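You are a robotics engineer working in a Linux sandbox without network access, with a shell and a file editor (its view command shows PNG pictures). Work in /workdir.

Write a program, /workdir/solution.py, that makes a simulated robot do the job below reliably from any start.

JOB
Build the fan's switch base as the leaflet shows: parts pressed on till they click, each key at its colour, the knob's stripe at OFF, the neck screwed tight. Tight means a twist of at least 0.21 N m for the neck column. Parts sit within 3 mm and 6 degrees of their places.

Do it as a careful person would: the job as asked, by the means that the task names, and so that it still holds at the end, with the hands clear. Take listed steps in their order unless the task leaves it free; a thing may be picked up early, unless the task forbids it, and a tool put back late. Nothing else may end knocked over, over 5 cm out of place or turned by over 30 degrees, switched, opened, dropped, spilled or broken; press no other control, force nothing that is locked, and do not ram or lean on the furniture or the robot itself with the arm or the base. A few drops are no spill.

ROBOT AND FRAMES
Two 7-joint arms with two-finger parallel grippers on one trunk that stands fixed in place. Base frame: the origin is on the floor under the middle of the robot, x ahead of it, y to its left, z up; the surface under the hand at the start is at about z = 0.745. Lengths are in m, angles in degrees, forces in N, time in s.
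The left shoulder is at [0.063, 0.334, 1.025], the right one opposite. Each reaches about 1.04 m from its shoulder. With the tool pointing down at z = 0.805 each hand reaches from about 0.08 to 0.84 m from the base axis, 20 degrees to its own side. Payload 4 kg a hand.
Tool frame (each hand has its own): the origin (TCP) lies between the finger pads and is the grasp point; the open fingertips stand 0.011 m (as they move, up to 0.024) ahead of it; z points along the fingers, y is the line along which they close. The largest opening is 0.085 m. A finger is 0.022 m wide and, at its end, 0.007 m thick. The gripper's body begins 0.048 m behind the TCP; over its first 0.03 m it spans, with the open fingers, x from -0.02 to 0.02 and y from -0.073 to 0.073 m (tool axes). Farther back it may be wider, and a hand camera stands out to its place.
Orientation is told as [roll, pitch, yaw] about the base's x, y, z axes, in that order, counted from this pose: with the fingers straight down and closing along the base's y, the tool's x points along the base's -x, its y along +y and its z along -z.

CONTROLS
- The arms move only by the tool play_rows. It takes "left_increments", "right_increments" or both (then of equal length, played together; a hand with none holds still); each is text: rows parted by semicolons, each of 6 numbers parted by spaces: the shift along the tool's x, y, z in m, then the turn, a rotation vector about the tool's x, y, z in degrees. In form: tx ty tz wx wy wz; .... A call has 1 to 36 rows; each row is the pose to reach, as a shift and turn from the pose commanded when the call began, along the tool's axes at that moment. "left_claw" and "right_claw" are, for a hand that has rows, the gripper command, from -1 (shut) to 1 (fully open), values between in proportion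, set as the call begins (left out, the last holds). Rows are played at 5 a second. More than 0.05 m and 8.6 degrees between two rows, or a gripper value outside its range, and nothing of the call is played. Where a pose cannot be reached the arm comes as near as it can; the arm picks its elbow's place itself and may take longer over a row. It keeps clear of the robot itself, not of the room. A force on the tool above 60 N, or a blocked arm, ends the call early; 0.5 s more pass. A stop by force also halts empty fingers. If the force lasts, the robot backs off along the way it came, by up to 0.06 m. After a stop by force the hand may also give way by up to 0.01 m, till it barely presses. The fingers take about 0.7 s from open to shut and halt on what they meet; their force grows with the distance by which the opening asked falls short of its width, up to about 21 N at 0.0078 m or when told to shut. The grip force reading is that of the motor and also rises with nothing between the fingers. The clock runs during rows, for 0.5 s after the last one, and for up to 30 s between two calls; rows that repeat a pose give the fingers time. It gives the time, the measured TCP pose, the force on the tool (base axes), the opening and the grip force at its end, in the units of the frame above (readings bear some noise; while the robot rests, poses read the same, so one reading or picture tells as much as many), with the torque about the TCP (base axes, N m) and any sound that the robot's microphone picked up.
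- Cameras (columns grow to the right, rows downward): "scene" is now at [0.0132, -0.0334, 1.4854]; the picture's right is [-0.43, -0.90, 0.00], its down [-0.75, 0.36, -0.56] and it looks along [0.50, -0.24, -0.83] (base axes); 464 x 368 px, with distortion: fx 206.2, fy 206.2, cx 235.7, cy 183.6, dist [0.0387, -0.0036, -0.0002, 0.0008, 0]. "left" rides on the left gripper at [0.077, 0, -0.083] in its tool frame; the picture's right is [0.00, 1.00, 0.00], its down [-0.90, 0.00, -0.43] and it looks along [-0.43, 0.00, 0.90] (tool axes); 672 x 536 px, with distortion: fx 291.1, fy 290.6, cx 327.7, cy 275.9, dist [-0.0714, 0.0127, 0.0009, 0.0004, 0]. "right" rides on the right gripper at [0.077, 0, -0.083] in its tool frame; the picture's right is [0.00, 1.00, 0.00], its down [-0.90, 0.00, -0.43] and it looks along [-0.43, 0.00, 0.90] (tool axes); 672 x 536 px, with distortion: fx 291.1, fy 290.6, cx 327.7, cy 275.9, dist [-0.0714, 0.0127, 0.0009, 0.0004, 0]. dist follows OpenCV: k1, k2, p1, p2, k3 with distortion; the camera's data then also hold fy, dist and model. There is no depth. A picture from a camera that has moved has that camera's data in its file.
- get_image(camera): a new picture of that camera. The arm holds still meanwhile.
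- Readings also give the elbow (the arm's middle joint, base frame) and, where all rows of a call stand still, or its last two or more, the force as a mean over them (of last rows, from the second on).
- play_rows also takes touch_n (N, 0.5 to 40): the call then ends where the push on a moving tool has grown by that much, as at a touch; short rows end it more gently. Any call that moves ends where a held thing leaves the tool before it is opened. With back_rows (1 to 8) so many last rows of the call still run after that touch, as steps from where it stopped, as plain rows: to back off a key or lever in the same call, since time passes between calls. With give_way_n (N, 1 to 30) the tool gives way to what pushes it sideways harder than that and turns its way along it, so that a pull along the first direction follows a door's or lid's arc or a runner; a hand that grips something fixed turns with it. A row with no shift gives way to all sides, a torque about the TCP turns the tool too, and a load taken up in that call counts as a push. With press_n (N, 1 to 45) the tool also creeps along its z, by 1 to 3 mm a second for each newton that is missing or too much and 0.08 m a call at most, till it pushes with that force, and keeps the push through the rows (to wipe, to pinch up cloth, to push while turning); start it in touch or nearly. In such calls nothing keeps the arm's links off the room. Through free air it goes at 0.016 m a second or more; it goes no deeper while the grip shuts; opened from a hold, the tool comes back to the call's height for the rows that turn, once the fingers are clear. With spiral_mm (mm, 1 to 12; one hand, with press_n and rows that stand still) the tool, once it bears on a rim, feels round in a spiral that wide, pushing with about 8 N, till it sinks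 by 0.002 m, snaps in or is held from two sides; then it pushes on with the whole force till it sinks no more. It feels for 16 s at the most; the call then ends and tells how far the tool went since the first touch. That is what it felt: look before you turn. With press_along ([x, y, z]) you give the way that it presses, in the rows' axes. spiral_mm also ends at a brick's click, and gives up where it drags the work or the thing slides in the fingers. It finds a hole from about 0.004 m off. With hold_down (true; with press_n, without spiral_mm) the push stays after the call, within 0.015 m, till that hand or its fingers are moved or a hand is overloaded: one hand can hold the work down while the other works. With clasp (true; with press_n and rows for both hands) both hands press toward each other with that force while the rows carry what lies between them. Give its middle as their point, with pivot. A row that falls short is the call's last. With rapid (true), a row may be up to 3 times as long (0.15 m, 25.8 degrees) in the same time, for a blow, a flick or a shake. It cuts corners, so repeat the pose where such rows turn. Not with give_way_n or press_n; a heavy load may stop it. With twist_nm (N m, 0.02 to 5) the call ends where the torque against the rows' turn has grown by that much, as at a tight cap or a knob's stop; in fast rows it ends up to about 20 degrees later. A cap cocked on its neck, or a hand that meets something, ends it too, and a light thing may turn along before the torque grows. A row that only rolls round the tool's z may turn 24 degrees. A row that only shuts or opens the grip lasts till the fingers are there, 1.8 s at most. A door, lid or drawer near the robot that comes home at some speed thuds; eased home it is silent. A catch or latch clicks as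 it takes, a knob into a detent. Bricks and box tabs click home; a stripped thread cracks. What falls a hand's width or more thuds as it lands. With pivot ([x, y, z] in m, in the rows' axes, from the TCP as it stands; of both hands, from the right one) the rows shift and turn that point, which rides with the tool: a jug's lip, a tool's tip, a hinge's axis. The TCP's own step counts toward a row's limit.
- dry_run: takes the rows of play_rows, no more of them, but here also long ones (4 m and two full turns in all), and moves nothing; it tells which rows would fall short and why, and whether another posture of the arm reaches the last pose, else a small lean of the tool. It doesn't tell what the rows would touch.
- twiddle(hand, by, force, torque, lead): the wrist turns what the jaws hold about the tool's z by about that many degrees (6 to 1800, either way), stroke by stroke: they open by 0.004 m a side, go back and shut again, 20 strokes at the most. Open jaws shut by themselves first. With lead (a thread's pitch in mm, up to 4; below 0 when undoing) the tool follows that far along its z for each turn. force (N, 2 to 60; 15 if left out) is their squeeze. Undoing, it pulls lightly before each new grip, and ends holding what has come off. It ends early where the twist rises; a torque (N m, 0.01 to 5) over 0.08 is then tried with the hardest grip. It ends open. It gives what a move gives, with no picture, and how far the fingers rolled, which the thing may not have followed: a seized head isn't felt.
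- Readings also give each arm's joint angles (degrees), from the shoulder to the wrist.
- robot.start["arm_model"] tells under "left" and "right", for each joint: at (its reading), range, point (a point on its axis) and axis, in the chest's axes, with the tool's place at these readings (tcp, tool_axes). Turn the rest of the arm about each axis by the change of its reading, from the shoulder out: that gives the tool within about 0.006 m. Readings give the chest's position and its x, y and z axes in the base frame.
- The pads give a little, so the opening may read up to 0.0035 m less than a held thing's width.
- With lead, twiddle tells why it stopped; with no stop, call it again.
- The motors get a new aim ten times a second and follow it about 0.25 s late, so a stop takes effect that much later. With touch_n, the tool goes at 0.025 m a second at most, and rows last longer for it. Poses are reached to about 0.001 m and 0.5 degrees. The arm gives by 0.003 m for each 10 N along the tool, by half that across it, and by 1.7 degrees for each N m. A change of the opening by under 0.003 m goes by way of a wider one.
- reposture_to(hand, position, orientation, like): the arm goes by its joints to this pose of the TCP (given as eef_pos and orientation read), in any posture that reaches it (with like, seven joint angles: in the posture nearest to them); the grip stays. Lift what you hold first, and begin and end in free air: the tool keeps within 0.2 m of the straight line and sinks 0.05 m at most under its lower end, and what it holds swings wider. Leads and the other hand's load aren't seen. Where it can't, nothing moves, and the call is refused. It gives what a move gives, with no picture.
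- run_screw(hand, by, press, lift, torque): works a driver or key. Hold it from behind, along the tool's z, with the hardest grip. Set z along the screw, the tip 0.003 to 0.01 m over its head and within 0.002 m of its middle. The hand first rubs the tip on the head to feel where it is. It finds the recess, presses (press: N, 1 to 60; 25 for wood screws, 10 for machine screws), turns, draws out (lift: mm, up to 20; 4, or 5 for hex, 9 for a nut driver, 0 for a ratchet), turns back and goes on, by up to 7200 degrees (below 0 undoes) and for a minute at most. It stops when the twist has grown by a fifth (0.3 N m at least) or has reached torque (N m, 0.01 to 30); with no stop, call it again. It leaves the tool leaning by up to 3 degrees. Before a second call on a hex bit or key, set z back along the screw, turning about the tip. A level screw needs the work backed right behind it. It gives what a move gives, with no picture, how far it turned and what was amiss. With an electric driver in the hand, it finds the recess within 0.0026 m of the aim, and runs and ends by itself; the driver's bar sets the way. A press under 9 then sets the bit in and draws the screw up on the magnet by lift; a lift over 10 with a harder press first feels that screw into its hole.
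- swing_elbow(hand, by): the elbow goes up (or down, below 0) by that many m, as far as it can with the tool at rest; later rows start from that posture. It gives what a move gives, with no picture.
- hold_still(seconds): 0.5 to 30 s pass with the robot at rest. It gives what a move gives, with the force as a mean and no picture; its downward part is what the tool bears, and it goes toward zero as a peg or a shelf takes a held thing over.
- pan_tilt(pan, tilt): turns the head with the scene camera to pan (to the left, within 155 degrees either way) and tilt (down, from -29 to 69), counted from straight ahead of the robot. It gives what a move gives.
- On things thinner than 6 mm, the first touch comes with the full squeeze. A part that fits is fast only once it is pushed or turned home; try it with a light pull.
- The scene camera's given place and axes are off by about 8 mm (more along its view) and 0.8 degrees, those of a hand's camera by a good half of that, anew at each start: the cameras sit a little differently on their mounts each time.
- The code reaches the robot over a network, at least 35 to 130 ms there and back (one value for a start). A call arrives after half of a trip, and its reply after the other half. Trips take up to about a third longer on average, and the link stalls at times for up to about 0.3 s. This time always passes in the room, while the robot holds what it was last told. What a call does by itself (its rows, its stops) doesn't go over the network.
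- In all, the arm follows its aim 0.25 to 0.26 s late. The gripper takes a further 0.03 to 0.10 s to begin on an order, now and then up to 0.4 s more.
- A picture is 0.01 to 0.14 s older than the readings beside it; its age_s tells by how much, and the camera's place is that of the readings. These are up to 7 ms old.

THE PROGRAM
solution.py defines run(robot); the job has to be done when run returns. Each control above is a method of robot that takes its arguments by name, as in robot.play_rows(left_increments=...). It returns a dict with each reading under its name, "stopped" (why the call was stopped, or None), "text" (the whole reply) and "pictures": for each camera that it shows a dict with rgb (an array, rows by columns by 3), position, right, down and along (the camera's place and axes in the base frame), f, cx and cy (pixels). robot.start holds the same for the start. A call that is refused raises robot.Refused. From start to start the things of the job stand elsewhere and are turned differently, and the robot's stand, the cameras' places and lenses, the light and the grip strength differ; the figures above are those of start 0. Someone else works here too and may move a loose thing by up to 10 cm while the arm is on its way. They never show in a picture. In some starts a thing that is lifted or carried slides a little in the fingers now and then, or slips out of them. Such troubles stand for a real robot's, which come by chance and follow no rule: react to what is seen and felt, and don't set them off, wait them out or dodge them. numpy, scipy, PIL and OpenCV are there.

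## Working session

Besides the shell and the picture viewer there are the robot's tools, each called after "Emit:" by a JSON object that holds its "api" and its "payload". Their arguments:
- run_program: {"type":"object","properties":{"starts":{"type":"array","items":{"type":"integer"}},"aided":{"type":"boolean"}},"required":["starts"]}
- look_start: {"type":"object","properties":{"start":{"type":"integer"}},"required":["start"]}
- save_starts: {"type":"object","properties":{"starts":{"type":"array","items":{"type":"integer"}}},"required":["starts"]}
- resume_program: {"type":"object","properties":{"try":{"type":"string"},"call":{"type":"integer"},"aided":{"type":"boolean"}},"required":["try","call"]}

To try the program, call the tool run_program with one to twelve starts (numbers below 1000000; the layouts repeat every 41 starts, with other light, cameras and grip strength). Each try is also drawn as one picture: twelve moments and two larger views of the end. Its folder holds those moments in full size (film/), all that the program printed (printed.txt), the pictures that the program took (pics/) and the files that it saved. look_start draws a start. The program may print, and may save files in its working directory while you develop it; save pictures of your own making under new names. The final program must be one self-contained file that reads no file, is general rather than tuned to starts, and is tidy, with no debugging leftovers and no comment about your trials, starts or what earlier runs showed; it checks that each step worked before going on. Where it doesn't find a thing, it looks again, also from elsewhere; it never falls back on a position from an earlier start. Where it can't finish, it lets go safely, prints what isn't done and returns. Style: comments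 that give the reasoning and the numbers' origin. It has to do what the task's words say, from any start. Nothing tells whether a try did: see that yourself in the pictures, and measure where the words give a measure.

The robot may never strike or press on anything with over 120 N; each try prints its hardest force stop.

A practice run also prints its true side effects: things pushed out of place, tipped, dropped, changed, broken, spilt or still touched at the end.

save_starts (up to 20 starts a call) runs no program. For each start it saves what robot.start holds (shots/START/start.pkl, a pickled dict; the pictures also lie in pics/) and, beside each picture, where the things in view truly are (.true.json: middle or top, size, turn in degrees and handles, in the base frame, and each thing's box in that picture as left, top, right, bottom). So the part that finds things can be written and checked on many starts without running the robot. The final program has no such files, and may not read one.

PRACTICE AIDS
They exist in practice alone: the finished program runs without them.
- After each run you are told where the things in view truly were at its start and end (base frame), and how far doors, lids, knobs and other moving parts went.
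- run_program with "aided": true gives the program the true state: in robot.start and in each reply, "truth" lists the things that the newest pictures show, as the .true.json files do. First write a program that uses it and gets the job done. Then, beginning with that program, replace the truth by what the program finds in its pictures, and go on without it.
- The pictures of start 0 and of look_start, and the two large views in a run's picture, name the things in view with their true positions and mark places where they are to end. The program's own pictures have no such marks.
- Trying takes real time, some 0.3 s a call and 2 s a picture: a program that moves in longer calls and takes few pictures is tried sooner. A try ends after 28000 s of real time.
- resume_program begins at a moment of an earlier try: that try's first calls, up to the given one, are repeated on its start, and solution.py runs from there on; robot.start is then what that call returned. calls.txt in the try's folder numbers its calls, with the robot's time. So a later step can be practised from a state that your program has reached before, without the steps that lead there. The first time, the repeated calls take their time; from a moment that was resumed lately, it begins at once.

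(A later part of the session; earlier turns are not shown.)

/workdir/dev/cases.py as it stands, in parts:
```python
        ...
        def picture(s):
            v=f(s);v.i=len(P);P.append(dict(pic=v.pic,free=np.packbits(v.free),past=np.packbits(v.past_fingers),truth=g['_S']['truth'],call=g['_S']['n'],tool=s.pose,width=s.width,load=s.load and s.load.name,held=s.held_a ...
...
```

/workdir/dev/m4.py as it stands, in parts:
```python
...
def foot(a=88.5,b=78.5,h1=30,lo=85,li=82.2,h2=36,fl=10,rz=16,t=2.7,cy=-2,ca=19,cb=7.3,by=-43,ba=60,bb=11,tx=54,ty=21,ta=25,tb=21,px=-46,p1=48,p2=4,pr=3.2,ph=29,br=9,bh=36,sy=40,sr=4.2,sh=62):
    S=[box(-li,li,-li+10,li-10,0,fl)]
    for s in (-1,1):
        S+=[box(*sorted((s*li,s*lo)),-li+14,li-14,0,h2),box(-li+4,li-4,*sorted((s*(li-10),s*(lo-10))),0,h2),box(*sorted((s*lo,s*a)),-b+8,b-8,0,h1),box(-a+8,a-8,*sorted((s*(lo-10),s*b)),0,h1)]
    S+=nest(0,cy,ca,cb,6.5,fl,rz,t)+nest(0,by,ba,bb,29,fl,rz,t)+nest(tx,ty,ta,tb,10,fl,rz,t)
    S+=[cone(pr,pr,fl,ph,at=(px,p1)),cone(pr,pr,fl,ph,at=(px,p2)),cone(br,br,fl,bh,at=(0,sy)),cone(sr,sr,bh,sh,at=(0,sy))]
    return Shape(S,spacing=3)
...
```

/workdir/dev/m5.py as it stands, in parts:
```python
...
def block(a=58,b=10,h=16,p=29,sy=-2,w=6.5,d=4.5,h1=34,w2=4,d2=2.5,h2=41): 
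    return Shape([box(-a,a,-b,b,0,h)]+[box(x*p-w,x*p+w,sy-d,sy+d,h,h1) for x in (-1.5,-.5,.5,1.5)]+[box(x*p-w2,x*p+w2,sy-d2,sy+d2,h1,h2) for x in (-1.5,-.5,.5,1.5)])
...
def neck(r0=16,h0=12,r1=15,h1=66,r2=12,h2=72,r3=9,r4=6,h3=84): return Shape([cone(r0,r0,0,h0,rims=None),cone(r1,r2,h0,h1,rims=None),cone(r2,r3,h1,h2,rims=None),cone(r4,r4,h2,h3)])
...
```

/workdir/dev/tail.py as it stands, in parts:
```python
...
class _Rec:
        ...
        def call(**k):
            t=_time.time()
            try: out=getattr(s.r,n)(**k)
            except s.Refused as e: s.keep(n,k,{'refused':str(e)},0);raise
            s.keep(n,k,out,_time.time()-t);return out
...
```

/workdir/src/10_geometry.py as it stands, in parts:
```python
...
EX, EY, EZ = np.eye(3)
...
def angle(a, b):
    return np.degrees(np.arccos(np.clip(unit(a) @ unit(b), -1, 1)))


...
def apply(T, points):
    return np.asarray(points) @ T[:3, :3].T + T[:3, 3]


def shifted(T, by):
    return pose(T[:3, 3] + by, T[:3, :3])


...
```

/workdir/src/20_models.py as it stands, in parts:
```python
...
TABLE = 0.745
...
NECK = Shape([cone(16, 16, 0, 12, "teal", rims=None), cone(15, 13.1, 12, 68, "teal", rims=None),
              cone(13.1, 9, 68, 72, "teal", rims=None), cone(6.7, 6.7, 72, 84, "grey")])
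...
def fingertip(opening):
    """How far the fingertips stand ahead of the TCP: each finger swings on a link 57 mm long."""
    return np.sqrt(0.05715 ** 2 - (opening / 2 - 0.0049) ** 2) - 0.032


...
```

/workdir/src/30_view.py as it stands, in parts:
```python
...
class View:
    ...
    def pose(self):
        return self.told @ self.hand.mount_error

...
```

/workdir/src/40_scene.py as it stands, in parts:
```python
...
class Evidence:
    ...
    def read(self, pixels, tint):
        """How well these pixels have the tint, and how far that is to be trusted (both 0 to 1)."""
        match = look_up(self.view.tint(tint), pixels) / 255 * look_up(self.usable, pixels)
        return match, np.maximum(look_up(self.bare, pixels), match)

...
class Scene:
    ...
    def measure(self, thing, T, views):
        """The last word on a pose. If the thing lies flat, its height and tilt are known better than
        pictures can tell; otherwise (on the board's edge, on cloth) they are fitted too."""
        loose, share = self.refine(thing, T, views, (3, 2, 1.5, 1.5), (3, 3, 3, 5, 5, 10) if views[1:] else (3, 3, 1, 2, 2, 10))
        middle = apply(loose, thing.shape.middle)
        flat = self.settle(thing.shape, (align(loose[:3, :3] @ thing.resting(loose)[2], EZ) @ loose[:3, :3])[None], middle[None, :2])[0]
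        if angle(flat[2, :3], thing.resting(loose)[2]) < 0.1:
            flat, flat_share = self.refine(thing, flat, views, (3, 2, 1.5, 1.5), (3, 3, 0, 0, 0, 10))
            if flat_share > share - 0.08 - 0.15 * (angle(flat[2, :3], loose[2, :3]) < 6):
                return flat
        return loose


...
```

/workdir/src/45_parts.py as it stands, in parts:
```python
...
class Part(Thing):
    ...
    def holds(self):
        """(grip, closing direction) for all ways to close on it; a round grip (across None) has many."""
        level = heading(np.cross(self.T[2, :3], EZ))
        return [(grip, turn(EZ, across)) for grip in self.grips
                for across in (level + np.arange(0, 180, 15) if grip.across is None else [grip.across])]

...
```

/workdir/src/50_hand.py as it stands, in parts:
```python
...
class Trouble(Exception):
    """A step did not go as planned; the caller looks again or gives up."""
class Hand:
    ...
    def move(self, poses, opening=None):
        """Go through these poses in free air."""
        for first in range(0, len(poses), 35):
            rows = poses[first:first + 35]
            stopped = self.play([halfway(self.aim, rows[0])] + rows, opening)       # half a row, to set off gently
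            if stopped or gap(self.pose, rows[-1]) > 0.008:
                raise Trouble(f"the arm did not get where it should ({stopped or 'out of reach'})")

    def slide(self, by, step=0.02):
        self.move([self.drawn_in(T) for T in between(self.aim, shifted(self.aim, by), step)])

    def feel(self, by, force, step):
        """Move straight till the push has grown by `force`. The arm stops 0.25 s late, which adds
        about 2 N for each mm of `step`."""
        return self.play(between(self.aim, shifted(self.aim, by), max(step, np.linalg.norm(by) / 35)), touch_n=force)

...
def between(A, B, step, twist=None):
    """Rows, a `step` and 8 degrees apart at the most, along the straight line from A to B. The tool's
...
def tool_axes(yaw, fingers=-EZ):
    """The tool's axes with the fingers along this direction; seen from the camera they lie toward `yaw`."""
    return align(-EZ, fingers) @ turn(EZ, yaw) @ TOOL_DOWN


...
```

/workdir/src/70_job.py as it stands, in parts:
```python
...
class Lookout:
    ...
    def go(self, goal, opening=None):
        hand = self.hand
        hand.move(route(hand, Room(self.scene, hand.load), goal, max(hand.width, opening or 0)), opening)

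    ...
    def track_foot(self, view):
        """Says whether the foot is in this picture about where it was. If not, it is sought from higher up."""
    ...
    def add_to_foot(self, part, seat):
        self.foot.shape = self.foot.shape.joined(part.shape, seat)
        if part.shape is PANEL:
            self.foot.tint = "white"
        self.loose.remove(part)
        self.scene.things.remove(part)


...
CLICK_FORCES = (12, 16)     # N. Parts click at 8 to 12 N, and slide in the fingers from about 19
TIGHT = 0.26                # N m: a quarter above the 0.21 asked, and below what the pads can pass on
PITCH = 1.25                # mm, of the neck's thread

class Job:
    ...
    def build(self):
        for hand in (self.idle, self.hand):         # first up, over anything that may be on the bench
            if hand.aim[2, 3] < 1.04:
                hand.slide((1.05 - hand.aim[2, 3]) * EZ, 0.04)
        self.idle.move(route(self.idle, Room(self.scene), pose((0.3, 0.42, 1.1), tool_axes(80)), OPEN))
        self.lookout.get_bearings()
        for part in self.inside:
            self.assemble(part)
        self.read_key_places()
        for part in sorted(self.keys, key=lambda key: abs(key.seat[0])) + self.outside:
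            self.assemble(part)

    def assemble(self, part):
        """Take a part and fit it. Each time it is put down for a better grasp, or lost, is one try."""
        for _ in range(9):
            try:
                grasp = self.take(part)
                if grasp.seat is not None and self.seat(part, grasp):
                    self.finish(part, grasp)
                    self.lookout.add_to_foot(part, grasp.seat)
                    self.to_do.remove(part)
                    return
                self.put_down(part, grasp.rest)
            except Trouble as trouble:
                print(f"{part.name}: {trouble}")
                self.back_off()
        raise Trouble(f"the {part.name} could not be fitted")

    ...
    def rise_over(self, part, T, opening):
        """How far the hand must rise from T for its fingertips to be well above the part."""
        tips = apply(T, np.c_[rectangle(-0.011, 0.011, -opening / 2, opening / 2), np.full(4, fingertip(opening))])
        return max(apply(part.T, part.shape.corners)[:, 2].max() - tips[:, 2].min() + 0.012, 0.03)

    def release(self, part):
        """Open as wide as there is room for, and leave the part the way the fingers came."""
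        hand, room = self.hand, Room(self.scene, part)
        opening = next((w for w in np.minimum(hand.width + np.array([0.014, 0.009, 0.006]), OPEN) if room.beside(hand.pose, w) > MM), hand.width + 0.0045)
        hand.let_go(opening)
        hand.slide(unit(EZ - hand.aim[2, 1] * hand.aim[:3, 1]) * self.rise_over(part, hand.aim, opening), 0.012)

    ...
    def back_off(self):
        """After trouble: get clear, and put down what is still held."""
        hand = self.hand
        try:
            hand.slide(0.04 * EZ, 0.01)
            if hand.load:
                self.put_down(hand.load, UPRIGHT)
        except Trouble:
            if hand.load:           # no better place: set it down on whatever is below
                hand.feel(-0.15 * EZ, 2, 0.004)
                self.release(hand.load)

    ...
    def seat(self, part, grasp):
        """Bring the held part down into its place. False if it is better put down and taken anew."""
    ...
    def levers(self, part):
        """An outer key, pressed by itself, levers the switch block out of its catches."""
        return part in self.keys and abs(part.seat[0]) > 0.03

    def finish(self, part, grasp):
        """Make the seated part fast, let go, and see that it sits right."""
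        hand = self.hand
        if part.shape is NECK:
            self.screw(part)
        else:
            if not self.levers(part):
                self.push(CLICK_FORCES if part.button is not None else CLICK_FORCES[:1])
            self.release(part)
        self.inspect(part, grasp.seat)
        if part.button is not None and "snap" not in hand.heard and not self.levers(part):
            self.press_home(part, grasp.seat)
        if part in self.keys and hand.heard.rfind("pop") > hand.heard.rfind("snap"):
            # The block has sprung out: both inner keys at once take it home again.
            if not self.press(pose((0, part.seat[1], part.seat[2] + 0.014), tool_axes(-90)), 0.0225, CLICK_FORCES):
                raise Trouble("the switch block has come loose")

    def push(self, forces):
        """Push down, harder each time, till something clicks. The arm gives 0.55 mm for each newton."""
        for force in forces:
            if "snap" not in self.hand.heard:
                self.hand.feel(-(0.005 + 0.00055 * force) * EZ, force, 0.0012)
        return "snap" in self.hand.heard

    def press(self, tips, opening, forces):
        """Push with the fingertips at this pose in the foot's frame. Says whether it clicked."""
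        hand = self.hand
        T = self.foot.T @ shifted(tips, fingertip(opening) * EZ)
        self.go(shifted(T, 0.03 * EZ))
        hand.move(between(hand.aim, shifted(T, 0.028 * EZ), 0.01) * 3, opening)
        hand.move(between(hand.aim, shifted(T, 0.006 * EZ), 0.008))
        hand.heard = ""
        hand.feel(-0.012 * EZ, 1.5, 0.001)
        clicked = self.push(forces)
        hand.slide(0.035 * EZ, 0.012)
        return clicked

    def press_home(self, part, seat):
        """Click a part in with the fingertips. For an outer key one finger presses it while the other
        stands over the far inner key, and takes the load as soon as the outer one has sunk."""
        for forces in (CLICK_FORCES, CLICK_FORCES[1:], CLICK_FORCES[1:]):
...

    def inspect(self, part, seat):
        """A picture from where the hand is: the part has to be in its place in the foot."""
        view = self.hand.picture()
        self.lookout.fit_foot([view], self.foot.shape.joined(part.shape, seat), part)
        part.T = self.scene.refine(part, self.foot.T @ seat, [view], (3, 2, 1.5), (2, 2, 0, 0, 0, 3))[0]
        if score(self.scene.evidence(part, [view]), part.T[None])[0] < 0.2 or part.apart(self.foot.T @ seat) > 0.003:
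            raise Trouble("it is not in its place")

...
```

```bash
cd /workdir; cat src/60_plan.py; cat dev/tail.py
```

```text
# ----------------------------------------------------------------------------------------------
# Planning: room for the hand, routes, viewpoints and grasps
# ----------------------------------------------------------------------------------------------
SOFT = 0.015            # cloth gives way, so the hand may come this much closer to it than to hard things


@functools.lru_cache(maxsize=None)
def gripper_planes(opening_mm, links=True):
    solids = [solid for group in gripper(opening_mm)[::1 if links else 2] for solid in group]
    corners = np.vstack([solid.corners * [1, side, 1] for solid in solids for side in (1, -1)])
    return np.vstack([s.normals for s in solids]).T.astype(np.float32), np.concatenate([s.offsets for s in solids]), corners


def hand_distance(T, opening, points, links=True):
    """How far the hand at T keeps from the nearest of these points; 0.03 m stands for any more."""
    q = apply(inv(T), points)
    q[:, 1] = np.abs(q[:, 1])
    q = q[(q[:, 2] < 0.055) & (q[:, 1] < 0.11) & (np.abs(q[:, 0] - 0.02) < 0.11)].astype(np.float32)
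    normals, offsets, _ = gripper_planes(round(opening / MM), links)
    return (q @ normals - offsets).reshape(len(q), len(offsets) // 6, 6).max(2).min(initial=0.03)


class Room:
    """The obstacles of a scene, but for the things `left_out`, as points."""

    def __init__(self, scene, *left_out):
        self.scene = scene
        points = np.vstack([apply(thing.T, thing.shape.cloud) for thing in scene.others(*left_out)] + [np.zeros((0, 3))])
        points = points[np.argsort(-points[:, 2])]          # the hand comes from above: keep the top of each 2.5 mm column
        self.points = points[np.unique(np.round(points[:, :2] / 0.0025) @ [1, 4096], return_index=True)[1]]

    def beside(self, T, opening):
        """The hand's distance from the things on the bench."""
        return min(hand_distance(T, opening, self.points), hand_distance(T, opening, self.scene.cloth) + SOFT)

    def above(self, points):
        return (points[:, 2] - self.scene.floor(points[:, :2], 3 * MM)).min()

    def under(self, T, opening):
        """The hand's height above the bench and the board."""
        return self.above(apply(T, gripper_planes(round(opening / MM))[2]))

    def around(self, shape, T):
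        """A carried part's distance from the things on the bench."""
        q = apply(inv(T), np.vstack([self.points, self.scene.cloth - SOFT * EZ]))
        return shape.distance(q[np.linalg.norm(q - shape.middle, axis=1) < shape.radius + 0.03]).min(initial=0.03)

    def free(self, T, opening, load=None, held_at=None):
        room = min(self.beside(T, opening), self.under(T, opening))
        if load:
            room = min(room, self.around(load.shape, T @ held_at), self.above(apply(T @ held_at, load.shape.rough)))
        return room


def route(hand, room, goal, opening):
    """Rows from the hand's aim to the goal: the straight way, lifted where it has to be to keep 22 mm
    from everything. A carried part stays low like this, and cannot fall far."""
    start, way = hand.aim, hand.way(hand.aim, goal)
    if way is None:
        raise Trouble("the arm has no way to there")
    way = [start] + way

    def free(T):
        return room.free(T, opening, hand.load, hand.held_at)

    def raised(T, z):
        return hand.drawn_in(shifted(T, EZ * (z - T[2, 3])))

    ends, heights = [(T, free(T)) for T in (start, goal)], []
    for T in way:
        wanted = min([0.022] + [max(own, 0) + 0.25 * gap(T, end) - 0.002 for end, own in ends])
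        heights.append(next((z for z in T[2, 3] + np.arange(0, 0.35, 0.01) if free(raised(T, z)) >= wanted or T is start), None))
    if None in heights:
        raise Trouble("the way is blocked")
    needs = np.where(np.array(heights) > [T[2, 3] for T in way], heights, 0)
    needs = np.maximum(needs, np.maximum(np.r_[needs[1:], 0], np.r_[0, needs[:-1]]))       # rise a row early, sink a row late
    needs = np.minimum(np.maximum.accumulate(needs), np.maximum.accumulate(needs[::-1])[::-1])
    corners = [start] + [raised(T, max(z, T[2, 3])) for T, z in zip(way, needs)] + [goal]
    rows = []
    for A, B in zip(corners, corners[1:]):      # the arm rounds corners off, the less the slower it goes
        rows += between(A, B, 0.045 if np.linalg.norm((B - A)[:2, 3]) > 0.01 else 0.02) if gap(A, B) > 0.1 * MM else []
    return rows[:-1] + [halfway(([start] + rows)[-2], goal), goal] if rows else [goal]


def viewpoint(hand, scene, place, size, sight, left_out=()):
    """A tool pose from which the camera sees what is within `size` of a place from near by, as far as
    may be along `sight`."""
    room, near = Room(scene, hand.load), max(0.17, 2.1 * size)
    around = np.vstack([at_height(place[:2] + circle(0.4 * min(size, 0.05), n=6), place[2]), place])
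    options = []
    for fingers in [-EZ] + [leaning(toward, lean) for toward in range(0, 360, 30) for lean in (15, 30, 45)]:
        for yaw in range(0, 360, 30):
            R = tool_axes(yaw, fingers)
            cost = angle(R @ CAMERA_AIM, sight) / 15 + np.arccos(np.clip((np.sum(R * hand.aim[:3, :3]) - 1) / 2, -1, 1))
            options += [(cost + 5 * (far - 1), viewing(place, near * far, R)) for far in (1, 1.25, 1.6, 2.1)]
    for _, T in sorted(options, key=lambda option: option[0]):
        if hand.reaches(T, 3) and room.free(T, hand.width if hand.load else OPEN, hand.load, hand.held_at) > 0.022:
            eye = apply(T, CAMERA_AT)
            hidden = [other.shape.blocks(apply(inv(other.T), around), apply(inv(other.T), eye)) for other in scene.others(*left_out)]
            if np.any(hidden + [np.zeros(len(around), bool)], 0).sum() <= 1 and hand.way(hand.aim, T):
                return T
    raise Trouble("no place to look from")


class Grasp:
    """A way to take a part: the tool's pose in the part's frame, and where the part is then to go.
    That is its seat (in the foot's frame), or else a `rest` on the bench for a better grasp."""

    def __init__(self, grip, tool, cost, seat=None, rest=UPRIGHT, skew=0):
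        self.grip, self.tool, self.cost, self.seat, self.rest, self.skew = grip, tool, cost, seat, rest, skew
        self.opening = OPEN

    def at(self, T):
        return T @ self.tool

    def way_up(self, T):
        """The direction nearest to straight up in which the open fingers can leave the part."""
        closing = self.at(T)[:3, 1]
        return unit(EZ - closing[2] * closing)


PAD_SHIFTS = grid((-8, -10), (8.1, 15), 1.0).reshape(-1, 2) * MM        # along the tool's x and z, from a face's centre


def pad_places(scene, part, grip, axes, R, rest=None):
    """Where the pads can lie on a grip's faces with the tool's axes R (in the part's frame), as
    (cost, tool pose). The fingertips stay off the bench. Put down in a `rest`, the part should
    meet the bench before they do, or at least be let go from no more than 5 mm above it."""
    face = grip.face @ axes.T @ R
    covered = (np.abs(face[:, 0] - PAD_SHIFTS[:, :1]) < 0.011) & (np.abs(PAD_SHIFTS[:, 1:] - face[:, 2] - 0.016) < 0.016)
    hold = np.minimum(covered.mean(1) / grip.ample, 0.85)
    lever = np.abs(covered @ grip.face[:, 1]) / np.maximum(covered.sum(1), 1)
    cost = 6 * (0.85 - hold) + 200 * lever + 60 * np.abs(PAD_SHIFTS[:, 0]) + 5 * PAD_SHIFTS[:, 1]
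    tips = grip.centre + PAD_SHIFTS @ R[:, ::2].T
    corners = tips[:, None] + rectangle(-0.011, 0.011, -grip.width / 2 - 0.014, grip.width / 2 + 0.014) @ R[:, :2].T
    lying = apply(part.T, corners)
    good = (hold > 0.25) & ((lying[..., 2] - scene.floor(lying[..., :2], 3 * MM)).min(1) > 1.7 * MM)
    good &= corners[..., 2].min(1) >= max(grip.lowest, part.lowest if rest is None else -1) - 1e-6
    if rest is not None:
        beneath = (part.shape.corners @ rest[2]).min() - (corners @ rest[2]).min(1)
        good, cost = good & (beneath < 5 * MM), cost + 600 * np.maximum(beneath + 1.5 * MM, 0)
    places = []
    while good.any() and len(places) < 4:       # the best, and three that are shallower
        i = np.flatnonzero(good)[cost[good].argmin()]
        places.append((cost[i], pose(tips[i] - fingertip(grip.width) * R[:, 2], R)))
        good &= PAD_SHIFTS[:, 1] < PAD_SHIFTS[i, 1] - 1.5 * MM
    return places


def grasps(hand, scene, part, foot, skews):
    """All grasps that the arm reaches, with a cost that does not yet know of obstacles. Only with the
    fingers straight down the part can it go to its seat. A part that has fallen over, or is so far
    off that the hand must lean, is first put down near by. A `skew` turns the fingers off its faces."""
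    up, present = part.T[2, :3], part.resting(part.T)
    for (grip, axes), lean, skew in itertools.product(part.holds(), [-52, -8, 8, 52, *range(-180, 180, 15)], skews):
        closing, fingers = turn(up, skew) @ axes[:, 0], turn(up, skew) @ turn(axes[:, 0], lean) @ -EZ
        slant = angle(fingers, -up)
        for side in (1, -1) if slant < 65 else ():
            R = np.c_[np.cross(side * closing, fingers), side * closing, fingers]
            rough = part.T @ pose(grip.centre - 0.02 * fingers, R)
            if not hand.reaches(shifted(rough, 0.01 * unit(-hand.to_wrist(rough))), 0):
                continue
            bend, roll = hand.wrist_angles(rough)
            cost = slant / 60 + abs(skew) / 8 + max(20 - bend, 0) / 5 + abs(roll - hand.wrist_angles(hand.aim)[1]) / 400
            if part.shape is PANEL:         # closed across the hub's offset, the panel would swing down in the fingers
                cost += 6 * closing[0] ** 2
            if lean == skew == 0:
                for (extra, tool), seat in itertools.product(pad_places(scene, part, grip, axes, R), part.seats()):
                    if hand.reaches(part.T @ tool) and hand.reaches(shifted(foot @ seat @ tool, EZ * (part.catch + 0.008))):
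                        yield Grasp(grip, tool, cost + extra + abs(hand.wrist_angles(foot @ seat @ tool)[1] - roll) / 400, seat=seat)
            better = turn(closing, -90 * np.sign(lean)) if present is OVERTURNED else UPRIGHT       # a quarter turn at a time
            for rest, delay in {0: (better, 5), int(present is not better): (present, 5 if present is better else 14)}.values():
                if angle(rest @ fingers, -EZ) < 65 and (rest is present or not skew):
                    for extra, tool in pad_places(scene, part, grip, axes, R, rest):
                        hand_low = (apply(tool, gripper_planes(round(grip.width / MM))[2]) @ rest[2]).min()
                        if hand.reaches(part.T @ tool) and hand_low > (part.shape.corners @ rest[2]).min() - 5 * MM:
                            yield Grasp(grip, tool, cost + extra + delay + angle(rest @ fingers, -EZ) / 60, rest=rest, skew=skew)


def crowding(room, ample):
    """What it costs to have this little room; below a fifth of `ample` it is out of the question."""
    return 8 * max(1 - room / ample, 0) ** 2 if room > 0.2 * ample else np.inf


def room_to_take(room, part, grasp, opening):
    T, up = grasp.at(part.T), grasp.way_up(part.T)
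    own = hand_distance(grasp.tool, opening, part.shape.cloud, links=False)
    if own < 0.5 * MM or room.under(T, opening) < 1.2 * MM:
        return -1.0
    return min(room.beside(shifted(T, up * h), opening) for h in (0, 0.015))


def choose_grasp(hand, scene, part, foot):
    """The grasp with the best hold and the most room, at the part and at its seat. Narrower fingers
    need less room, but a better aim. Skewed grasps are weighed only if the square ones are poor, and
    one that may brush a neighbour (the hand's model is a little too big) only if there is no other."""
    room, best, lowest = Room(scene, part), None, np.inf
    square = (0,), {16: 0, 10: 0.4, 6: 1.5, 4: 3}
    skewed = (-30, -22, -15, -8, 8, 15, 22, 30), {45: 0, 35: 0.2, 25: 0.4, 16: 1}
    for (skews, spares), slack, poor in ((square, 0, 0), (skewed, 0, 11), (square, 0.004, 99), (skewed, 0.004, 99)):
        for grasp in sorted(grasps(hand, scene, part, foot, skews), key=lambda grasp: grasp.cost) if lowest > poor else ():
            cost = grasp.cost
            if cost < lowest and grasp.seat is not None:
                cost += crowding(room.beside(foot @ grasp.seat @ grasp.tool, grasp.grip.width + 0.004) + 0.001, 0.003)
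            for spare, extra in spares.items():
                opening = min(grasp.grip.width + spare * MM, OPEN)
                if cost + extra < lowest:
                    total = cost + extra + crowding(room_to_take(room, part, grasp, opening) + slack, 0.006)
                    if total < lowest and hand.way(hand.aim, grasp.at(part.T)):
                        best, lowest, grasp.opening = grasp, total, opening
    if best is None:
        raise Trouble(f"no way to take the {part.name}")
    return best


def choose_rest(hand, scene, part, rest):
    """The tool's pose for putting the held part down on a free, flat spot where the hand reaches it
    without leaning. A lying part is laid so that the hand can come at it aslant from its top end."""
    room, start, opening = Room(scene, part), hand.aim, hand.width + 0.012
    spots = scene.bench[np.abs(np.linalg.norm(scene.bench - hand.shoulder[:2], axis=1) - 0.53) < 0.14 - part.shape.radius / 3]
    flat = np.abs(scene.off_board(spots)[0]) - np.linalg.norm((part.shape.rough - part.shape.middle)[:, :2], axis=1).max()
    space = cKDTree(np.vstack([room.points[:, :2], scene.cloth[:, :2], scene.beyond])).query(spots)[0] - part.shape.radius
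    edge = np.where(scene.off_board(spots)[0] > 0, 0.04, 0.015) - flat       # beside the board the fingers need room from it
    cost = 40 * np.maximum(0.06 - space, 0) + 40 * np.maximum(edge, 0) + 3 * np.linalg.norm(spots - start[:2, 3], axis=1)
    good = (flat > 0.012 - part.shape.radius / 4) & (space > 0.02 - part.shape.radius / 5)
    turns = Rotation.from_rotvec(np.radians(np.arange(0, 360, 15))[:, None] * EZ).as_matrix() @ rest

    def can_be_stood_up(T):
        toward = heading(-T[:3, 2])
        tools = [pose(apply(T, part.shape.middle) - 0.012 * leaning(toward, lean), tool_axes(toward + roll, leaning(toward, lean)))
                 for lean, roll in ((30, 0), (60, 180))]
        return all(hand.reaches(tool, 2) and room.beside(tool, OPEN) > 0.008 and room.under(tool, OPEN) > -0.006 for tool in tools)

    for spot in spots[good][np.argsort(cost[good])][:200]:
        poses = scene.settle(part.shape, turns, np.tile(spot, (len(turns), 1)))
        for T in sorted(poses, key=lambda T: gap(T @ inv(hand.held_at), start)):
            tool, side = T @ inv(hand.held_at), scene.off_board(apply(T, part.shape.rough)[:, :2])[0]
            beneath = max(scene.floor(spot) - apply(tool, gripper_planes(round(opening / MM))[2])[:, 2].min(), 0)
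            tool = shifted(tool, EZ * beneath)
            if (min(side.max(), -side.min()) < -0.005 and hand.reaches(tool, 2) and (rest is UPRIGHT or can_be_stood_up(T))
                    and room.under(tool, opening) > -0.1 * MM and room.beside(tool, opening) > 0.008
                    and room.around(part.shape, T) > 0.015 and hand.way(start, tool)):
                return tool
    raise Trouble(f"no room to put the {part.name} down")
# ---------------- practice only: logging ----------------
import pickle as _pk, time as _time, traceback as _tb
np.set_printoptions(precision=1,suppress=True,linewidth=250)
class _Rec:
    def __init__(s,robot):
        s.r=robot;s.Refused=robot.Refused;s.start=robot.start;s.f=open('log.pkl','wb');s.keep('start',{},robot.start,0)
    def keep(s,n,k,r,t):
        r=dict(r);r['pictures']={c:{a:b for a,b in p.items() if a!='rgb'} for c,p in r.get('pictures',{}).items()};r.pop('text',0)
        _pk.dump((n,k,r,t),s.f);s.f.flush()
    def __getattr__(s,n):
        def call(**k):
            t=_time.time()
            try: out=getattr(s.r,n)(**k)
            except s.Refused as e: s.keep(n,k,{'refused':str(e)},0);raise
            s.keep(n,k,out,_time.time()-t);return out
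        return call
_S=dict(f=None,n=0,clock=0,truth={},job=None,pic=0)
_NAME={'iron ballast weight':'weight','top panel':'panel','key switch block':'switch block','clockwork timer':'timer','neck column':'neck','timer knob':'knob','lamp lens':'lens','desk fan foot':'foot'}
def _say(*a): print(f"{_S['n']:3d} {_S['clock']:5.0f}",*a,file=_S['f'],flush=True)
def _vs(th,T=None):
    T=th.T if T is None else T
    if T is None: return 'None'
    m=apply(T,th.shape.middle);txt=f"at {m*1000} yaw {heading(T[:3,0]):.1f} tilt {angle(T[:3,2],EZ):.0f}"
    L=[t for t in _S['truth'] if _NAME.get(t['name'],t['name'])==th.name or (t['name']=='speed key' and th.name.endswith(' key'))]
    if L:
        t=min(L,key=lambda t:np.linalg.norm(t['centre']-m));p=th.period or 1e-9
        e=(m-t['centre'])*1000
        if th.name=='foot': e=(T[:3,3]-[*t['centre'][:2],t['foot_top_z'][0]])*1000
        txt+=f" | ERR {e} dyaw {(heading(T[:3,0])-t['yaw']+p/2)%p-p/2:.1f} true tilt {t['tilt']}"
    return txt
def _wrap(owner,name,after=None,before=None):
    g=globals();f=g[name] if owner is None else getattr(owner,name)
    def w(*a,**k):
        if before: _say(before(*a,**k))
        t=_time.process_time();r=f(*a,**k);t=_time.process_time()-t
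        if after:
            x=after(r,*a,**k)
            if x: _say(x+(f' ({t:.1f}s)' if t>1.5 else ''))
        return r
    if owner is None: g[name]=w
    else: setattr(owner,name,w)
def _call(r,h,control,**k):
    _S['n']+=1;_S['clock']=r.get('clock',_S['clock'])
    if 'truth' in r and control=='get_image': _S['truth']=r['truth']
    if control=='get_image': _S['pic']+=1;return f"  picture {_S['pic']}"
    o={a:b for a,b in k.items() if 'incre' not in a and a!='hand'};rows=k.get(h.name+'_increments','').count(';')+1
    st=(r.get('stopped') or '');st='TOUCH '+st[11:17] if 'as was asked' in st else st[:110]
    ex={a:r[a] for a in ('heard','fingers rolled') if r.get(a)}
    J=h.reading('joint angles')
    return f"  {control[:5]} x{rows} {o or ''} p={h.pose[:3,3]*1000} F={h.reading('force')} w={h.width*1000:.1f} q6,7={J[5]:.0f},{J[6]:.0f} sw={h.swivel:.0f} {st} {ex or ''}".replace('right_claw','claw')
_wrap(Hand,'call',_call)
_wrap(Scene,'search',lambda r,s,th,v,near=None,within=0:f"    search {th.name} n={len(v)} w={within} -> {r[1]:.2f} {_vs(th,r[0]) if r[0] is not None else None}")
_wrap(Lookout,'spot',lambda r,s,p,v:f"   spot {p.name} same={r} {_vs(p)}")
_wrap(Lookout,'fit_foot',lambda r,s,*a:f"   foot share {r:.2f} {_vs(s.foot)}")
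_wrap(Lookout,'get_bearings',lambda r,s:f"bearings mount {s.hand.mount_error[:3,3]*1000} {np.degrees(rotvec(s.hand.mount_error[:3,:3]))} wood {s.hand.wood} foot {_vs(s.foot)} leaflet {s.leaflet.T is not None} cloth {len(s.scene.cloth)} bench {len(s.scene.bench)}")
_wrap(None,'choose_grasp',lambda g,h,s,p,f:f"   grasp {'SEAT' if g.seat is not None else 'UP' if g.rest is UPRIGHT else 'LYING'} w={g.grip.width*1000:.0f} open={g.opening*1000:.0f} lean={angle(g.tool[:3,2],-EZ):.0f} skew={g.skew} cost={g.cost:.1f} tip={(g.tool[:3,3]+fingertip(g.grip.width)*g.tool[:3,2])*1000} room={1000*room_to_take(Room(s,p),p,g,g.opening):.1f}")
_wrap(Job,'assemble',before=lambda j,p:f"=== {p.name}")
for _n in ('take','put_down','seat','finish','back_off','press_home','screw','withdraw','read_key_places'): _wrap(Job,_n,before=lambda *a,_n=_n:f" -- {_n}")
def _hold(r,j,v):
    h=j.hand;m=h.held_at@inv(j.landmarks[2]);T=h.pose@h.held_at
    return f"   hold ok={r} n={len(j.landmarks[1])} moved {m[:3,3]*1000} {np.degrees(rotvec(m[:3,:3]))} {_vs(h.load,T)}"
_wrap(Job,'check_hold',_hold)
_wrap(Job,'sink',lambda r,j,p,o:f"   sink {r} off {(j.hand.pose[:3,3]-o(0)[:3,3])*1000}")
_wrap(Job,'push',lambda r,j,f:f"   push {r}")
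_wrap(Job,'inspect',lambda r,j,p,s:f"   inspect ok apart {1000*p.apart(j.foot.T@s):.1f} {_vs(p)}")
_FIT=[]
_wrap(Lookout,'add_to_foot',lambda r,s,p,seat:_FIT.append((p.name,seat)))
_print=print
def print(*a,**k):
    if 'file' not in k: _say('!!!',*a);a=[str(x)[:150] for x in a]
    _print(*a,**k)
_run=run
def run(robot):
    _S['f']=open('steps.txt','w')
    try: _run(robot if hasattr(type(robot),'replay') else _Rec(robot))
    except Exception: _say(_tb.format_exc());raise
```

```bash
cd /workdir; python - <<'EOF'
import re
def sub(path, old, new, n=1):
    s=open(path).read(); assert s.count(old)>=1, (path, old[:60]); assert n!=1 or s.count(old)==1,(path,old[:60],s.count(old)); open(path,'w').write(s.replace(old,new))
J='src/70_job.py'; S='src/40_scene.py'; P='src/60_plan.py'
sub(S,"share - 0.08 - 0.15 * (angle(flat[2, :3], loose[2, :3]) < 6)","share - 0.08 - 0.17 * (angle(flat[2, :3], loose[2, :3]) < 10)")

# outer keys
sub(J,'''        for part in sorted(self.keys, key=lambda key: abs(key.seat[0])) + self.outside:
            self.assemble(part)
''','''        for part in sorted(self.keys, key=lambda key: abs(key.seat[0])):
            self.assemble(part)
        self.click_outer_keys()
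        for part in self.outside:
            self.assemble(part)
''')
sub(J,'''                    self.lookout.add_to_foot(part, grasp.seat)
                    self.to_do.remove(part)
                    return
''','''                    self.lookout.add_to_foot(part, grasp.seat)
                    if "snap" in self.hand.heard or not self.levers(part):
                        self.to_do.remove(part)
                    return
''')
s=open(J).read()
a=s.index('    def finish(self, part, grasp):'); b=s.index('    def inspect(self, part, seat):')
s=s[:a]+'''    def finish(self, part, grasp):
        """Make the seated part fast, let go, and see that it sits right."""
        hand = self.hand
        if part.shape is NECK:
            self.screw(part)
        else:
            if not self.levers(part):
                self.push(CLICK_FORCES if part.button is not None else CLICK_FORCES[:1])
            self.release(part)
        self.inspect(part, grasp.seat)
        if part.button is not None and "snap" not in hand.heard and not self.levers(part):
            self.press_home(part, grasp.seat)
        if part in self.keys:
            self.keep_block_home()

    def push(self, forces, clicks=1):
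        """Push down, harder each time, till so many clicks were heard. The arm gives 0.55 mm for each newton."""
        for force in forces:
            if self.hand.heard.count("snap") < clicks:
                self.hand.feel(-(0.005 + 0.00055 * force) * EZ, force, 0.0012)
        return self.hand.heard.count("snap") >= clicks

    def press(self, tips, opening, forces, clicks=1):
        """Push with the fingertips at this pose in the foot's frame. Says whether it clicked."""
        hand = self.hand
        T = self.foot.T @ shifted(tips, fingertip(opening) * EZ)
        self.go(shifted(T, 0.03 * EZ))
        hand.move(between(hand.aim, shifted(T, 0.028 * EZ), 0.01) * 3, opening)
        hand.move(between(hand.aim, shifted(T, 0.006 * EZ), 0.008))
        hand.feel(-0.012 * EZ, 1.5, 0.001)
        clicked = self.push(forces, clicks)
        hand.slide(0.035 * EZ, 0.012)
        return clicked

    def press_home(self, part, seat):
        """Click a part in with the shut fingertips, which can push harder than a grip holds."""
        for forces in ((16, 20), (20, 26), (26,)):
            if self.press(pose(apply(seat, part.button), self.foot.T[:3, :3].T @ self.hand.aim[:3, :3]), 0.0, forces):
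                return
            self.inspect(part, seat)
        raise Trouble("it does not click")

    def press_key_pair(self, opening, forces, clicks):
        """Press two keys at once, one under each fingertip, with the camera's side of the hand away from the neck."""
        x, y, z = self.keys[0].seat
        return self.press(pose((0, y, z + self.keys[0].button[2]), tool_axes(-90)), opening, forces, clicks)

    def click_outer_keys(self):
        """The outer keys were only set on. Pressed together, they have no leverage on the block."""
        hand, loose = self.hand, [key for key in self.keys if key in self.to_do]
        hand.heard = ""
        for _ in range(2):
            if self.press_key_pair(0.080, (20, 26, 32), len(loose)):
                self.to_do = [part for part in self.to_do if part not in loose]
                break
            self.lookout.track_foot(hand.picture())
        self.keep_block_home()

    def keep_block_home(self):
        """A pop means that the block has sprung out of its catches. The two inner keys take it home again."""
        heard = self.hand.heard
        if "pop" in heard:
            self.hand.heard = ""
            if not self.press_key_pair(0.0225, (12, 16, 20), 1) and heard.rfind("pop") > heard.rfind("snap"):
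                raise Trouble("the switch block has come loose")
            self.hand.heard = heard

    def screw(self, neck):
        """Turn the neck down its thread, some four turns, till it is tight. One call manages about two
        turns. Should the pads slip before the first torque is reached, a lower one will do."""
        hand, turned_by = self.hand, 0
        neck.T, hand.load = hand.pose @ hand.held_at, None
        for torque in TIGHT:
            reply = hand.call("twiddle", hand=hand.name, by=max(1700 - turned_by, 200), force=30, torque=torque, lead=1.2 * PITCH)
            hand.aim, turned_by = hand.pose, turned_by + reply["fingers rolled"]
            if "twist" in (reply["stopped"] or "") and turned_by > 1000:
                break
        else:
            raise Trouble("it does not come tight")
        hand.slide(self.rise_over(neck, hand.aim, hand.width) * EZ, 0.012)

'''+s[b:]
s=s.replace('''TIGHT = 0.26                # N m: a quarter above the 0.21 asked, and below what the pads can pass on
''','''TIGHT = (0.28, 0.28, 0.28, 0.25, 0.23)      # N m: a third above the 0.21 asked, about what the pads can pass on
''')
s=s.replace('''            hand.slide(0.04 * EZ, 0.01)
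            if hand.load:
                self.put_down''','''            hand.slide(np.clip(TABLE + 0.18 - hand.aim[2, 3], 0.002, 0.04) * EZ, 0.01)
            if hand.load:
                self.put_down''')
open(J,'w').write(s)
EOF
cat src/10_geometry.py | sed -n 1,257p | grep -n "def \|class " ; cat src/30_view.py
```

```text
9:def unit(v):
13:def turn(axis, degrees):
17:def rotvec(R):
21:def angle(a, b):
25:def pose(p=(0, 0, 0), R=None):
33:def inv(T):
37:def apply(T, points):
41:def shifted(T, by):
45:def turned(T, R, about):
50:def heading(v):
54:def align(a, b):
62:class Solid:
65:    def __init__(self, low, high, z0, z1, tint=None, rims="both"):
77:    def placed(self, T):
82:    def edges(self):
92:    def faces(self):
99:    def blocks(self, points, eye):
114:    def distance(self, points):
119:def rectangle(x0, x1, y0, y1, radius=0):
127:def circle(radius, x=0, y=0, n=24):
132:def box(x0, x1, y0, y1, z0, z1, tint=None, radius=0, rims="both"):
137:def cone(r0, r1, z0, z1, tint=None, at=(0, 0), rims="both"):
141:class Mark:
144:    def __init__(self, outline, z, tint=None, facing=1):
148:    def placed(self, T):
152:    def edges(self):
156:    def faces(self):
159:    def covers(self, points):
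164:def spread(piece, spacing):
176:def directions(count):
186:class Shape:
189:    def __init__(self, solids, marks=(), spacing=1.5):
215:    def cloud(self):
221:    def paint(self):
236:    def visible(self, eye):
244:    def joined(self, other, T):
248:    def blocks(self, points, eye):
254:    def distance(self, points):
# ----------------------------------------------------------------------------------------------
# Pictures, and fitting models to their edges
# ----------------------------------------------------------------------------------------------
BORDER = 24         # px added round a picture, since taking out the lens's barrel widens it
MOUNT_DOUBT = (5, 5, 8, 0.6, 0.6, 0.6)      # mm and degrees by which a hand camera may sit off its told place


class View:
    """One picture, redrawn as a pinhole camera would have taken it."""

    def __init__(self, picture, hand):
        self.hand = hand
        self.f, self.centre = picture["f"], np.array([picture["cx"], picture["cy"]]) + BORDER
        height, width = picture["rgb"].shape[:2]
        lens = np.array([[picture["f"], 0, picture["cx"]], [0, picture.get("fy", self.f), picture["cy"]], [0, 0, 1]])
        plain = np.array([[self.f, 0, self.centre[0]], [0, self.f, self.centre[1]], [0, 0, 1]])
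        u, v = cv2.initUndistortRectifyMap(lens, np.array(picture.get("dist", [0] * 5), float), None, plain,
                                           (width + 2 * BORDER, height + 2 * BORDER), cv2.CV_32FC1)
        self.rgb = cv2.remap(np.ascontiguousarray(picture["rgb"]), u, v, cv2.INTER_CUBIC, borderMode=cv2.BORDER_REPLICATE)
        self.framed = (u > 2) & (v > 2) & (u < width - 3) & (v < height - 3)
        self.framed[[0, -1]] = self.framed[:, [0, -1]] = False
        self.free = self.past_fingers = self.framed     # where neither the hand nor its load is in the way; where the hand is not
        self.tints = {}
        axes = np.c_[picture["right"], picture["down"], picture["along"]]
        self.told = pose(picture["position"], Rotation.from_matrix(axes).as_matrix())

    def tone(self):
        """Colours on a root scale, on which steps in dark and in light places weigh alike."""
        return cv2.GaussianBlur(np.sqrt(self.rgb.astype(np.float32) + 4) * 16, (0, 0), 0.7)

    @property
    def hues(self):
        """Lightness and two colour ratios, relative to the wood. Upright faces are darker and, lit
        from the bench, yellower than level ones; the last term takes that out of the lightness."""
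        logs = np.log(cv2.GaussianBlur(self.rgb.astype(np.float32), (0, 0), 0.6) + 10) - np.log(self.hand.wood + 10, dtype=np.float32)
        red, green, blue = cv2.split(logs)
        return (red + green + blue) / 3 + 1.7 * (green - blue), red - green, green - blue

    def tint(self, name):
        """How well each pixel has this tint, 0 to 255."""
        if not self.tints:
            hues = self.hues
            for key, ranges in TINTS.items():
                depth = [np.minimum(h - lo, hi - h) / soft for h, (lo, hi), soft in zip(hues, ranges, (0.3, 0.08, 0.08))]
                self.tints[key] = (255 * np.clip(0.5 + functools.reduce(np.minimum, depth), 0, 1)).astype(np.uint8)
        return self.tints[name]

    @property
    def pose(self):
        return self.told @ self.hand.mount_error

    def outline(self, corners, pad, into, value=1):
        """Paint the hull of these points, `pad` px wider, into a mask. What lies behind the camera
        is cut off along the lines between the points."""
        q = apply(inv(self.pose), corners)
        front, behind = q[q[:, 2] > 0.01], q[q[:, 2] <= 0.01]
        if len(front):
            cuts = front[:, None] + (behind - front[:, None]) * ((0.01 - front[:, None, 2:]) / (behind[:, 2:] - front[:, None, 2:]))
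            q = np.vstack([front, cuts.reshape(-1, 3)])
            hull = cv2.convexHull(np.round(self.centre + self.f * q[:, :2] / q[:, 2:]).astype(np.int32))
            cv2.fillPoly(into, [hull], value)
            cv2.polylines(into, [hull], True, value, 2 * pad + 1)

    def leave_out(self, point_sets, pad):
        mask = np.zeros(self.free.shape, np.uint8)
        for corners in point_sets:
            self.outline(corners, pad, mask)
        self.free = self.free & (mask == 0)

    def with_load(self):
        """The same picture for a look at what the hand holds."""
        view = copy.copy(self)
        view.free = self.past_fingers
        return view

    def project(self, points):
        q = apply(inv(self.pose), points)
        return self.centre + self.f * q[..., :2] / np.maximum(q[..., 2:], 0.005)

    def rays(self, pixels):
        q = (np.asarray(pixels, float) - self.centre) / self.f
        return np.concatenate([q, np.ones_like(q[..., :1])], -1) @ self.pose[:3, :3].T

    def on_level(self, pixels, z):
        ray, eye = self.rays(pixels), self.pose[:3, 3]
        return eye + ray * ((z - eye[2]) / np.minimum(ray[..., 2:], -1e-3))

    def shows(self, pixels):
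        return look_up(self.free, pixels)


def look_up(image, pixels):
    """The nearest pixels' values; beyond the image those of its border."""
    u = np.clip(pixels[..., 0] + 0.5, 0, image.shape[1] - 1).astype(int)
    return image[np.clip(pixels[..., 1] + 0.5, 0, image.shape[0] - 1).astype(int), u]


def sample(image, pixels):
    pixels = pixels.astype(np.float32)
    return cv2.remap(image, pixels[..., 0], pixels[..., 1], cv2.INTER_LINEAR, borderMode=cv2.BORDER_REPLICATE)


def colour_step(view, pairs):
    """How much the colour differs between two tables of points."""
    one, other = (sample(view.tone, view.project(points)) for points in pairs)
    return np.linalg.norm(one - other, axis=2)


def match_edges(view, shape, T, reach, others=(), tint=None):
    """For each edge sample of the model that shows, look `reach` px across the edge for the best
    colour step. Gives the samples' indices and places, the rate at which a sample moves across
    its edge (px for each m), the step's distance (px) and its strength (0 to 1). With a `tint`
    only the model's outline is matched, to where that tint ends: coarser, but it cannot be led
    astray by a neighbouring edge."""
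    camera = view.pose
    index, outline = shape.visible(apply(inv(T), camera[:3, 3]))
    index = index[outline] if tint else index
    points = apply(T, shape.points[index])
    keep = view.shows(view.project(points))
    for other, at in others:
        keep &= ~other.blocks(apply(inv(at), points), apply(inv(at), camera[:3, 3]))
    index, points = index[keep], points[keep]
    if not len(index):
        return index, points, points, np.zeros(0), np.zeros(0)
    q, pixel = apply(inv(camera), points), view.project(points)
    along = unit(view.project(points + 0.1 * MM * shape.tangents[index] @ T[:3, :3].T) - pixel)
    across = np.c_[-along[:, 1], along[:, 0]]
    steps = np.arange(-np.ceil(reach) - 1.5, np.ceil(reach) + 1.6, 0.5)
    line = pixel[:, None] + steps[:, None] * across[:, None]
    image = view.tint(tint) if tint else view.tone
    colours = np.mean([np.atleast_3d(sample(image, line + k * along[:, None])) for k in (-1.2, 0, 1.2)], 0) * (0.15 if tint else 1)
    slope = np.linalg.norm(colours[:, 2:] - colours[:, :-2], axis=2)
    left, mid, right, steps = slope[:, :-2], slope[:, 1:-1], slope[:, 2:], steps[2:-2]
    strength = mid ** 2 / (mid ** 2 + 6.0 ** 2)             # grain alone makes steps of about 2
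    merit = np.sqrt(mid) * strength * np.exp(-(steps / reach) ** 2) * (mid >= left) * (mid > right)
    at = np.arange(len(index)), merit.argmax(1)
    offset = steps[at[1]] + 0.25 * np.clip((left - right)[at] / np.minimum((left - 2 * mid + right)[at], -1e-6), -1, 1)
    rate = np.c_[across, -(across * q[:, :2]).sum(1) / q[:, 2]] * (view.f / q[:, 2:])
    return index, points, rate @ camera[:3, :3].T, offset, strength[at] * (merit[at] > 0)


def nudged(T, step, about):
    return shifted(turned(T, cv2.Rodrigues(step[3:6])[0], about), step[:3])




def fit(shape, T, views, reaches, doubt, others=(), axes=np.eye(3), tint=None, calibrate=None):
    """Move a model till its edges lie on the pictures' edges, looking less far (`reaches`, px) in
    each round. `doubt` is how far (3 x mm, 3 x degrees, along `axes`) the first guess may be off.
    Given a hand to `calibrate`, the seat of its camera is fitted as well. Gives the pose and the
    share of the edge samples that found an edge."""
    first, frame = T, np.kron(np.eye(2), axes)
    scale = np.r_[[MM] * 3, [np.radians(1)] * 3]
    prior = 1 / (np.r_[np.maximum(doubt, 1e-3), MOUNT_DOUBT if calibrate else [1e-3] * 6] * np.tile(scale, 2)) ** 2
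    for reach in reaches:
        middle, mount = apply(T, shape.middle), calibrate.mount_error if calibrate else np.eye(4)
        gone = np.r_[frame.T @ np.r_[middle - apply(first, shape.middle), rotvec(T[:3, :3] @ first[:3, :3].T)],
                     mount[:3, 3], rotvec(mount[:3, :3])]
        A, b, found = np.diag(prior), -prior * gone, [np.zeros(0)]
        for view in views:
            _, points, rate, offset, strength = match_edges(view, shape, T, reach, others, tint)
            own_rate, own_points = rate @ view.pose[:3, :3], apply(inv(view.pose), points)
            J = np.c_[np.c_[rate, np.cross(points - middle, rate)] @ frame, -own_rate, -np.cross(own_points, own_rate)]
            weight = strength / (1 + (offset / (0.25 * reach + 0.1)) ** 2)
            A, b = A + J.T @ (J * weight[:, None]), b + J.T @ (weight * offset)
            found.append(strength / (1 + offset ** 4))
        step = 1.2 * np.linalg.solve(A, b)          # reweighting makes a plain step fall short
        T = nudged(T, frame @ step[:6], middle)
        if calibrate:
            calibrate.mount_error = mount @ nudged(np.eye(4), step[6:], np.zeros(3))
    found = np.concatenate(found)
    return T, found.sum() / max(len(found), 20)
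```

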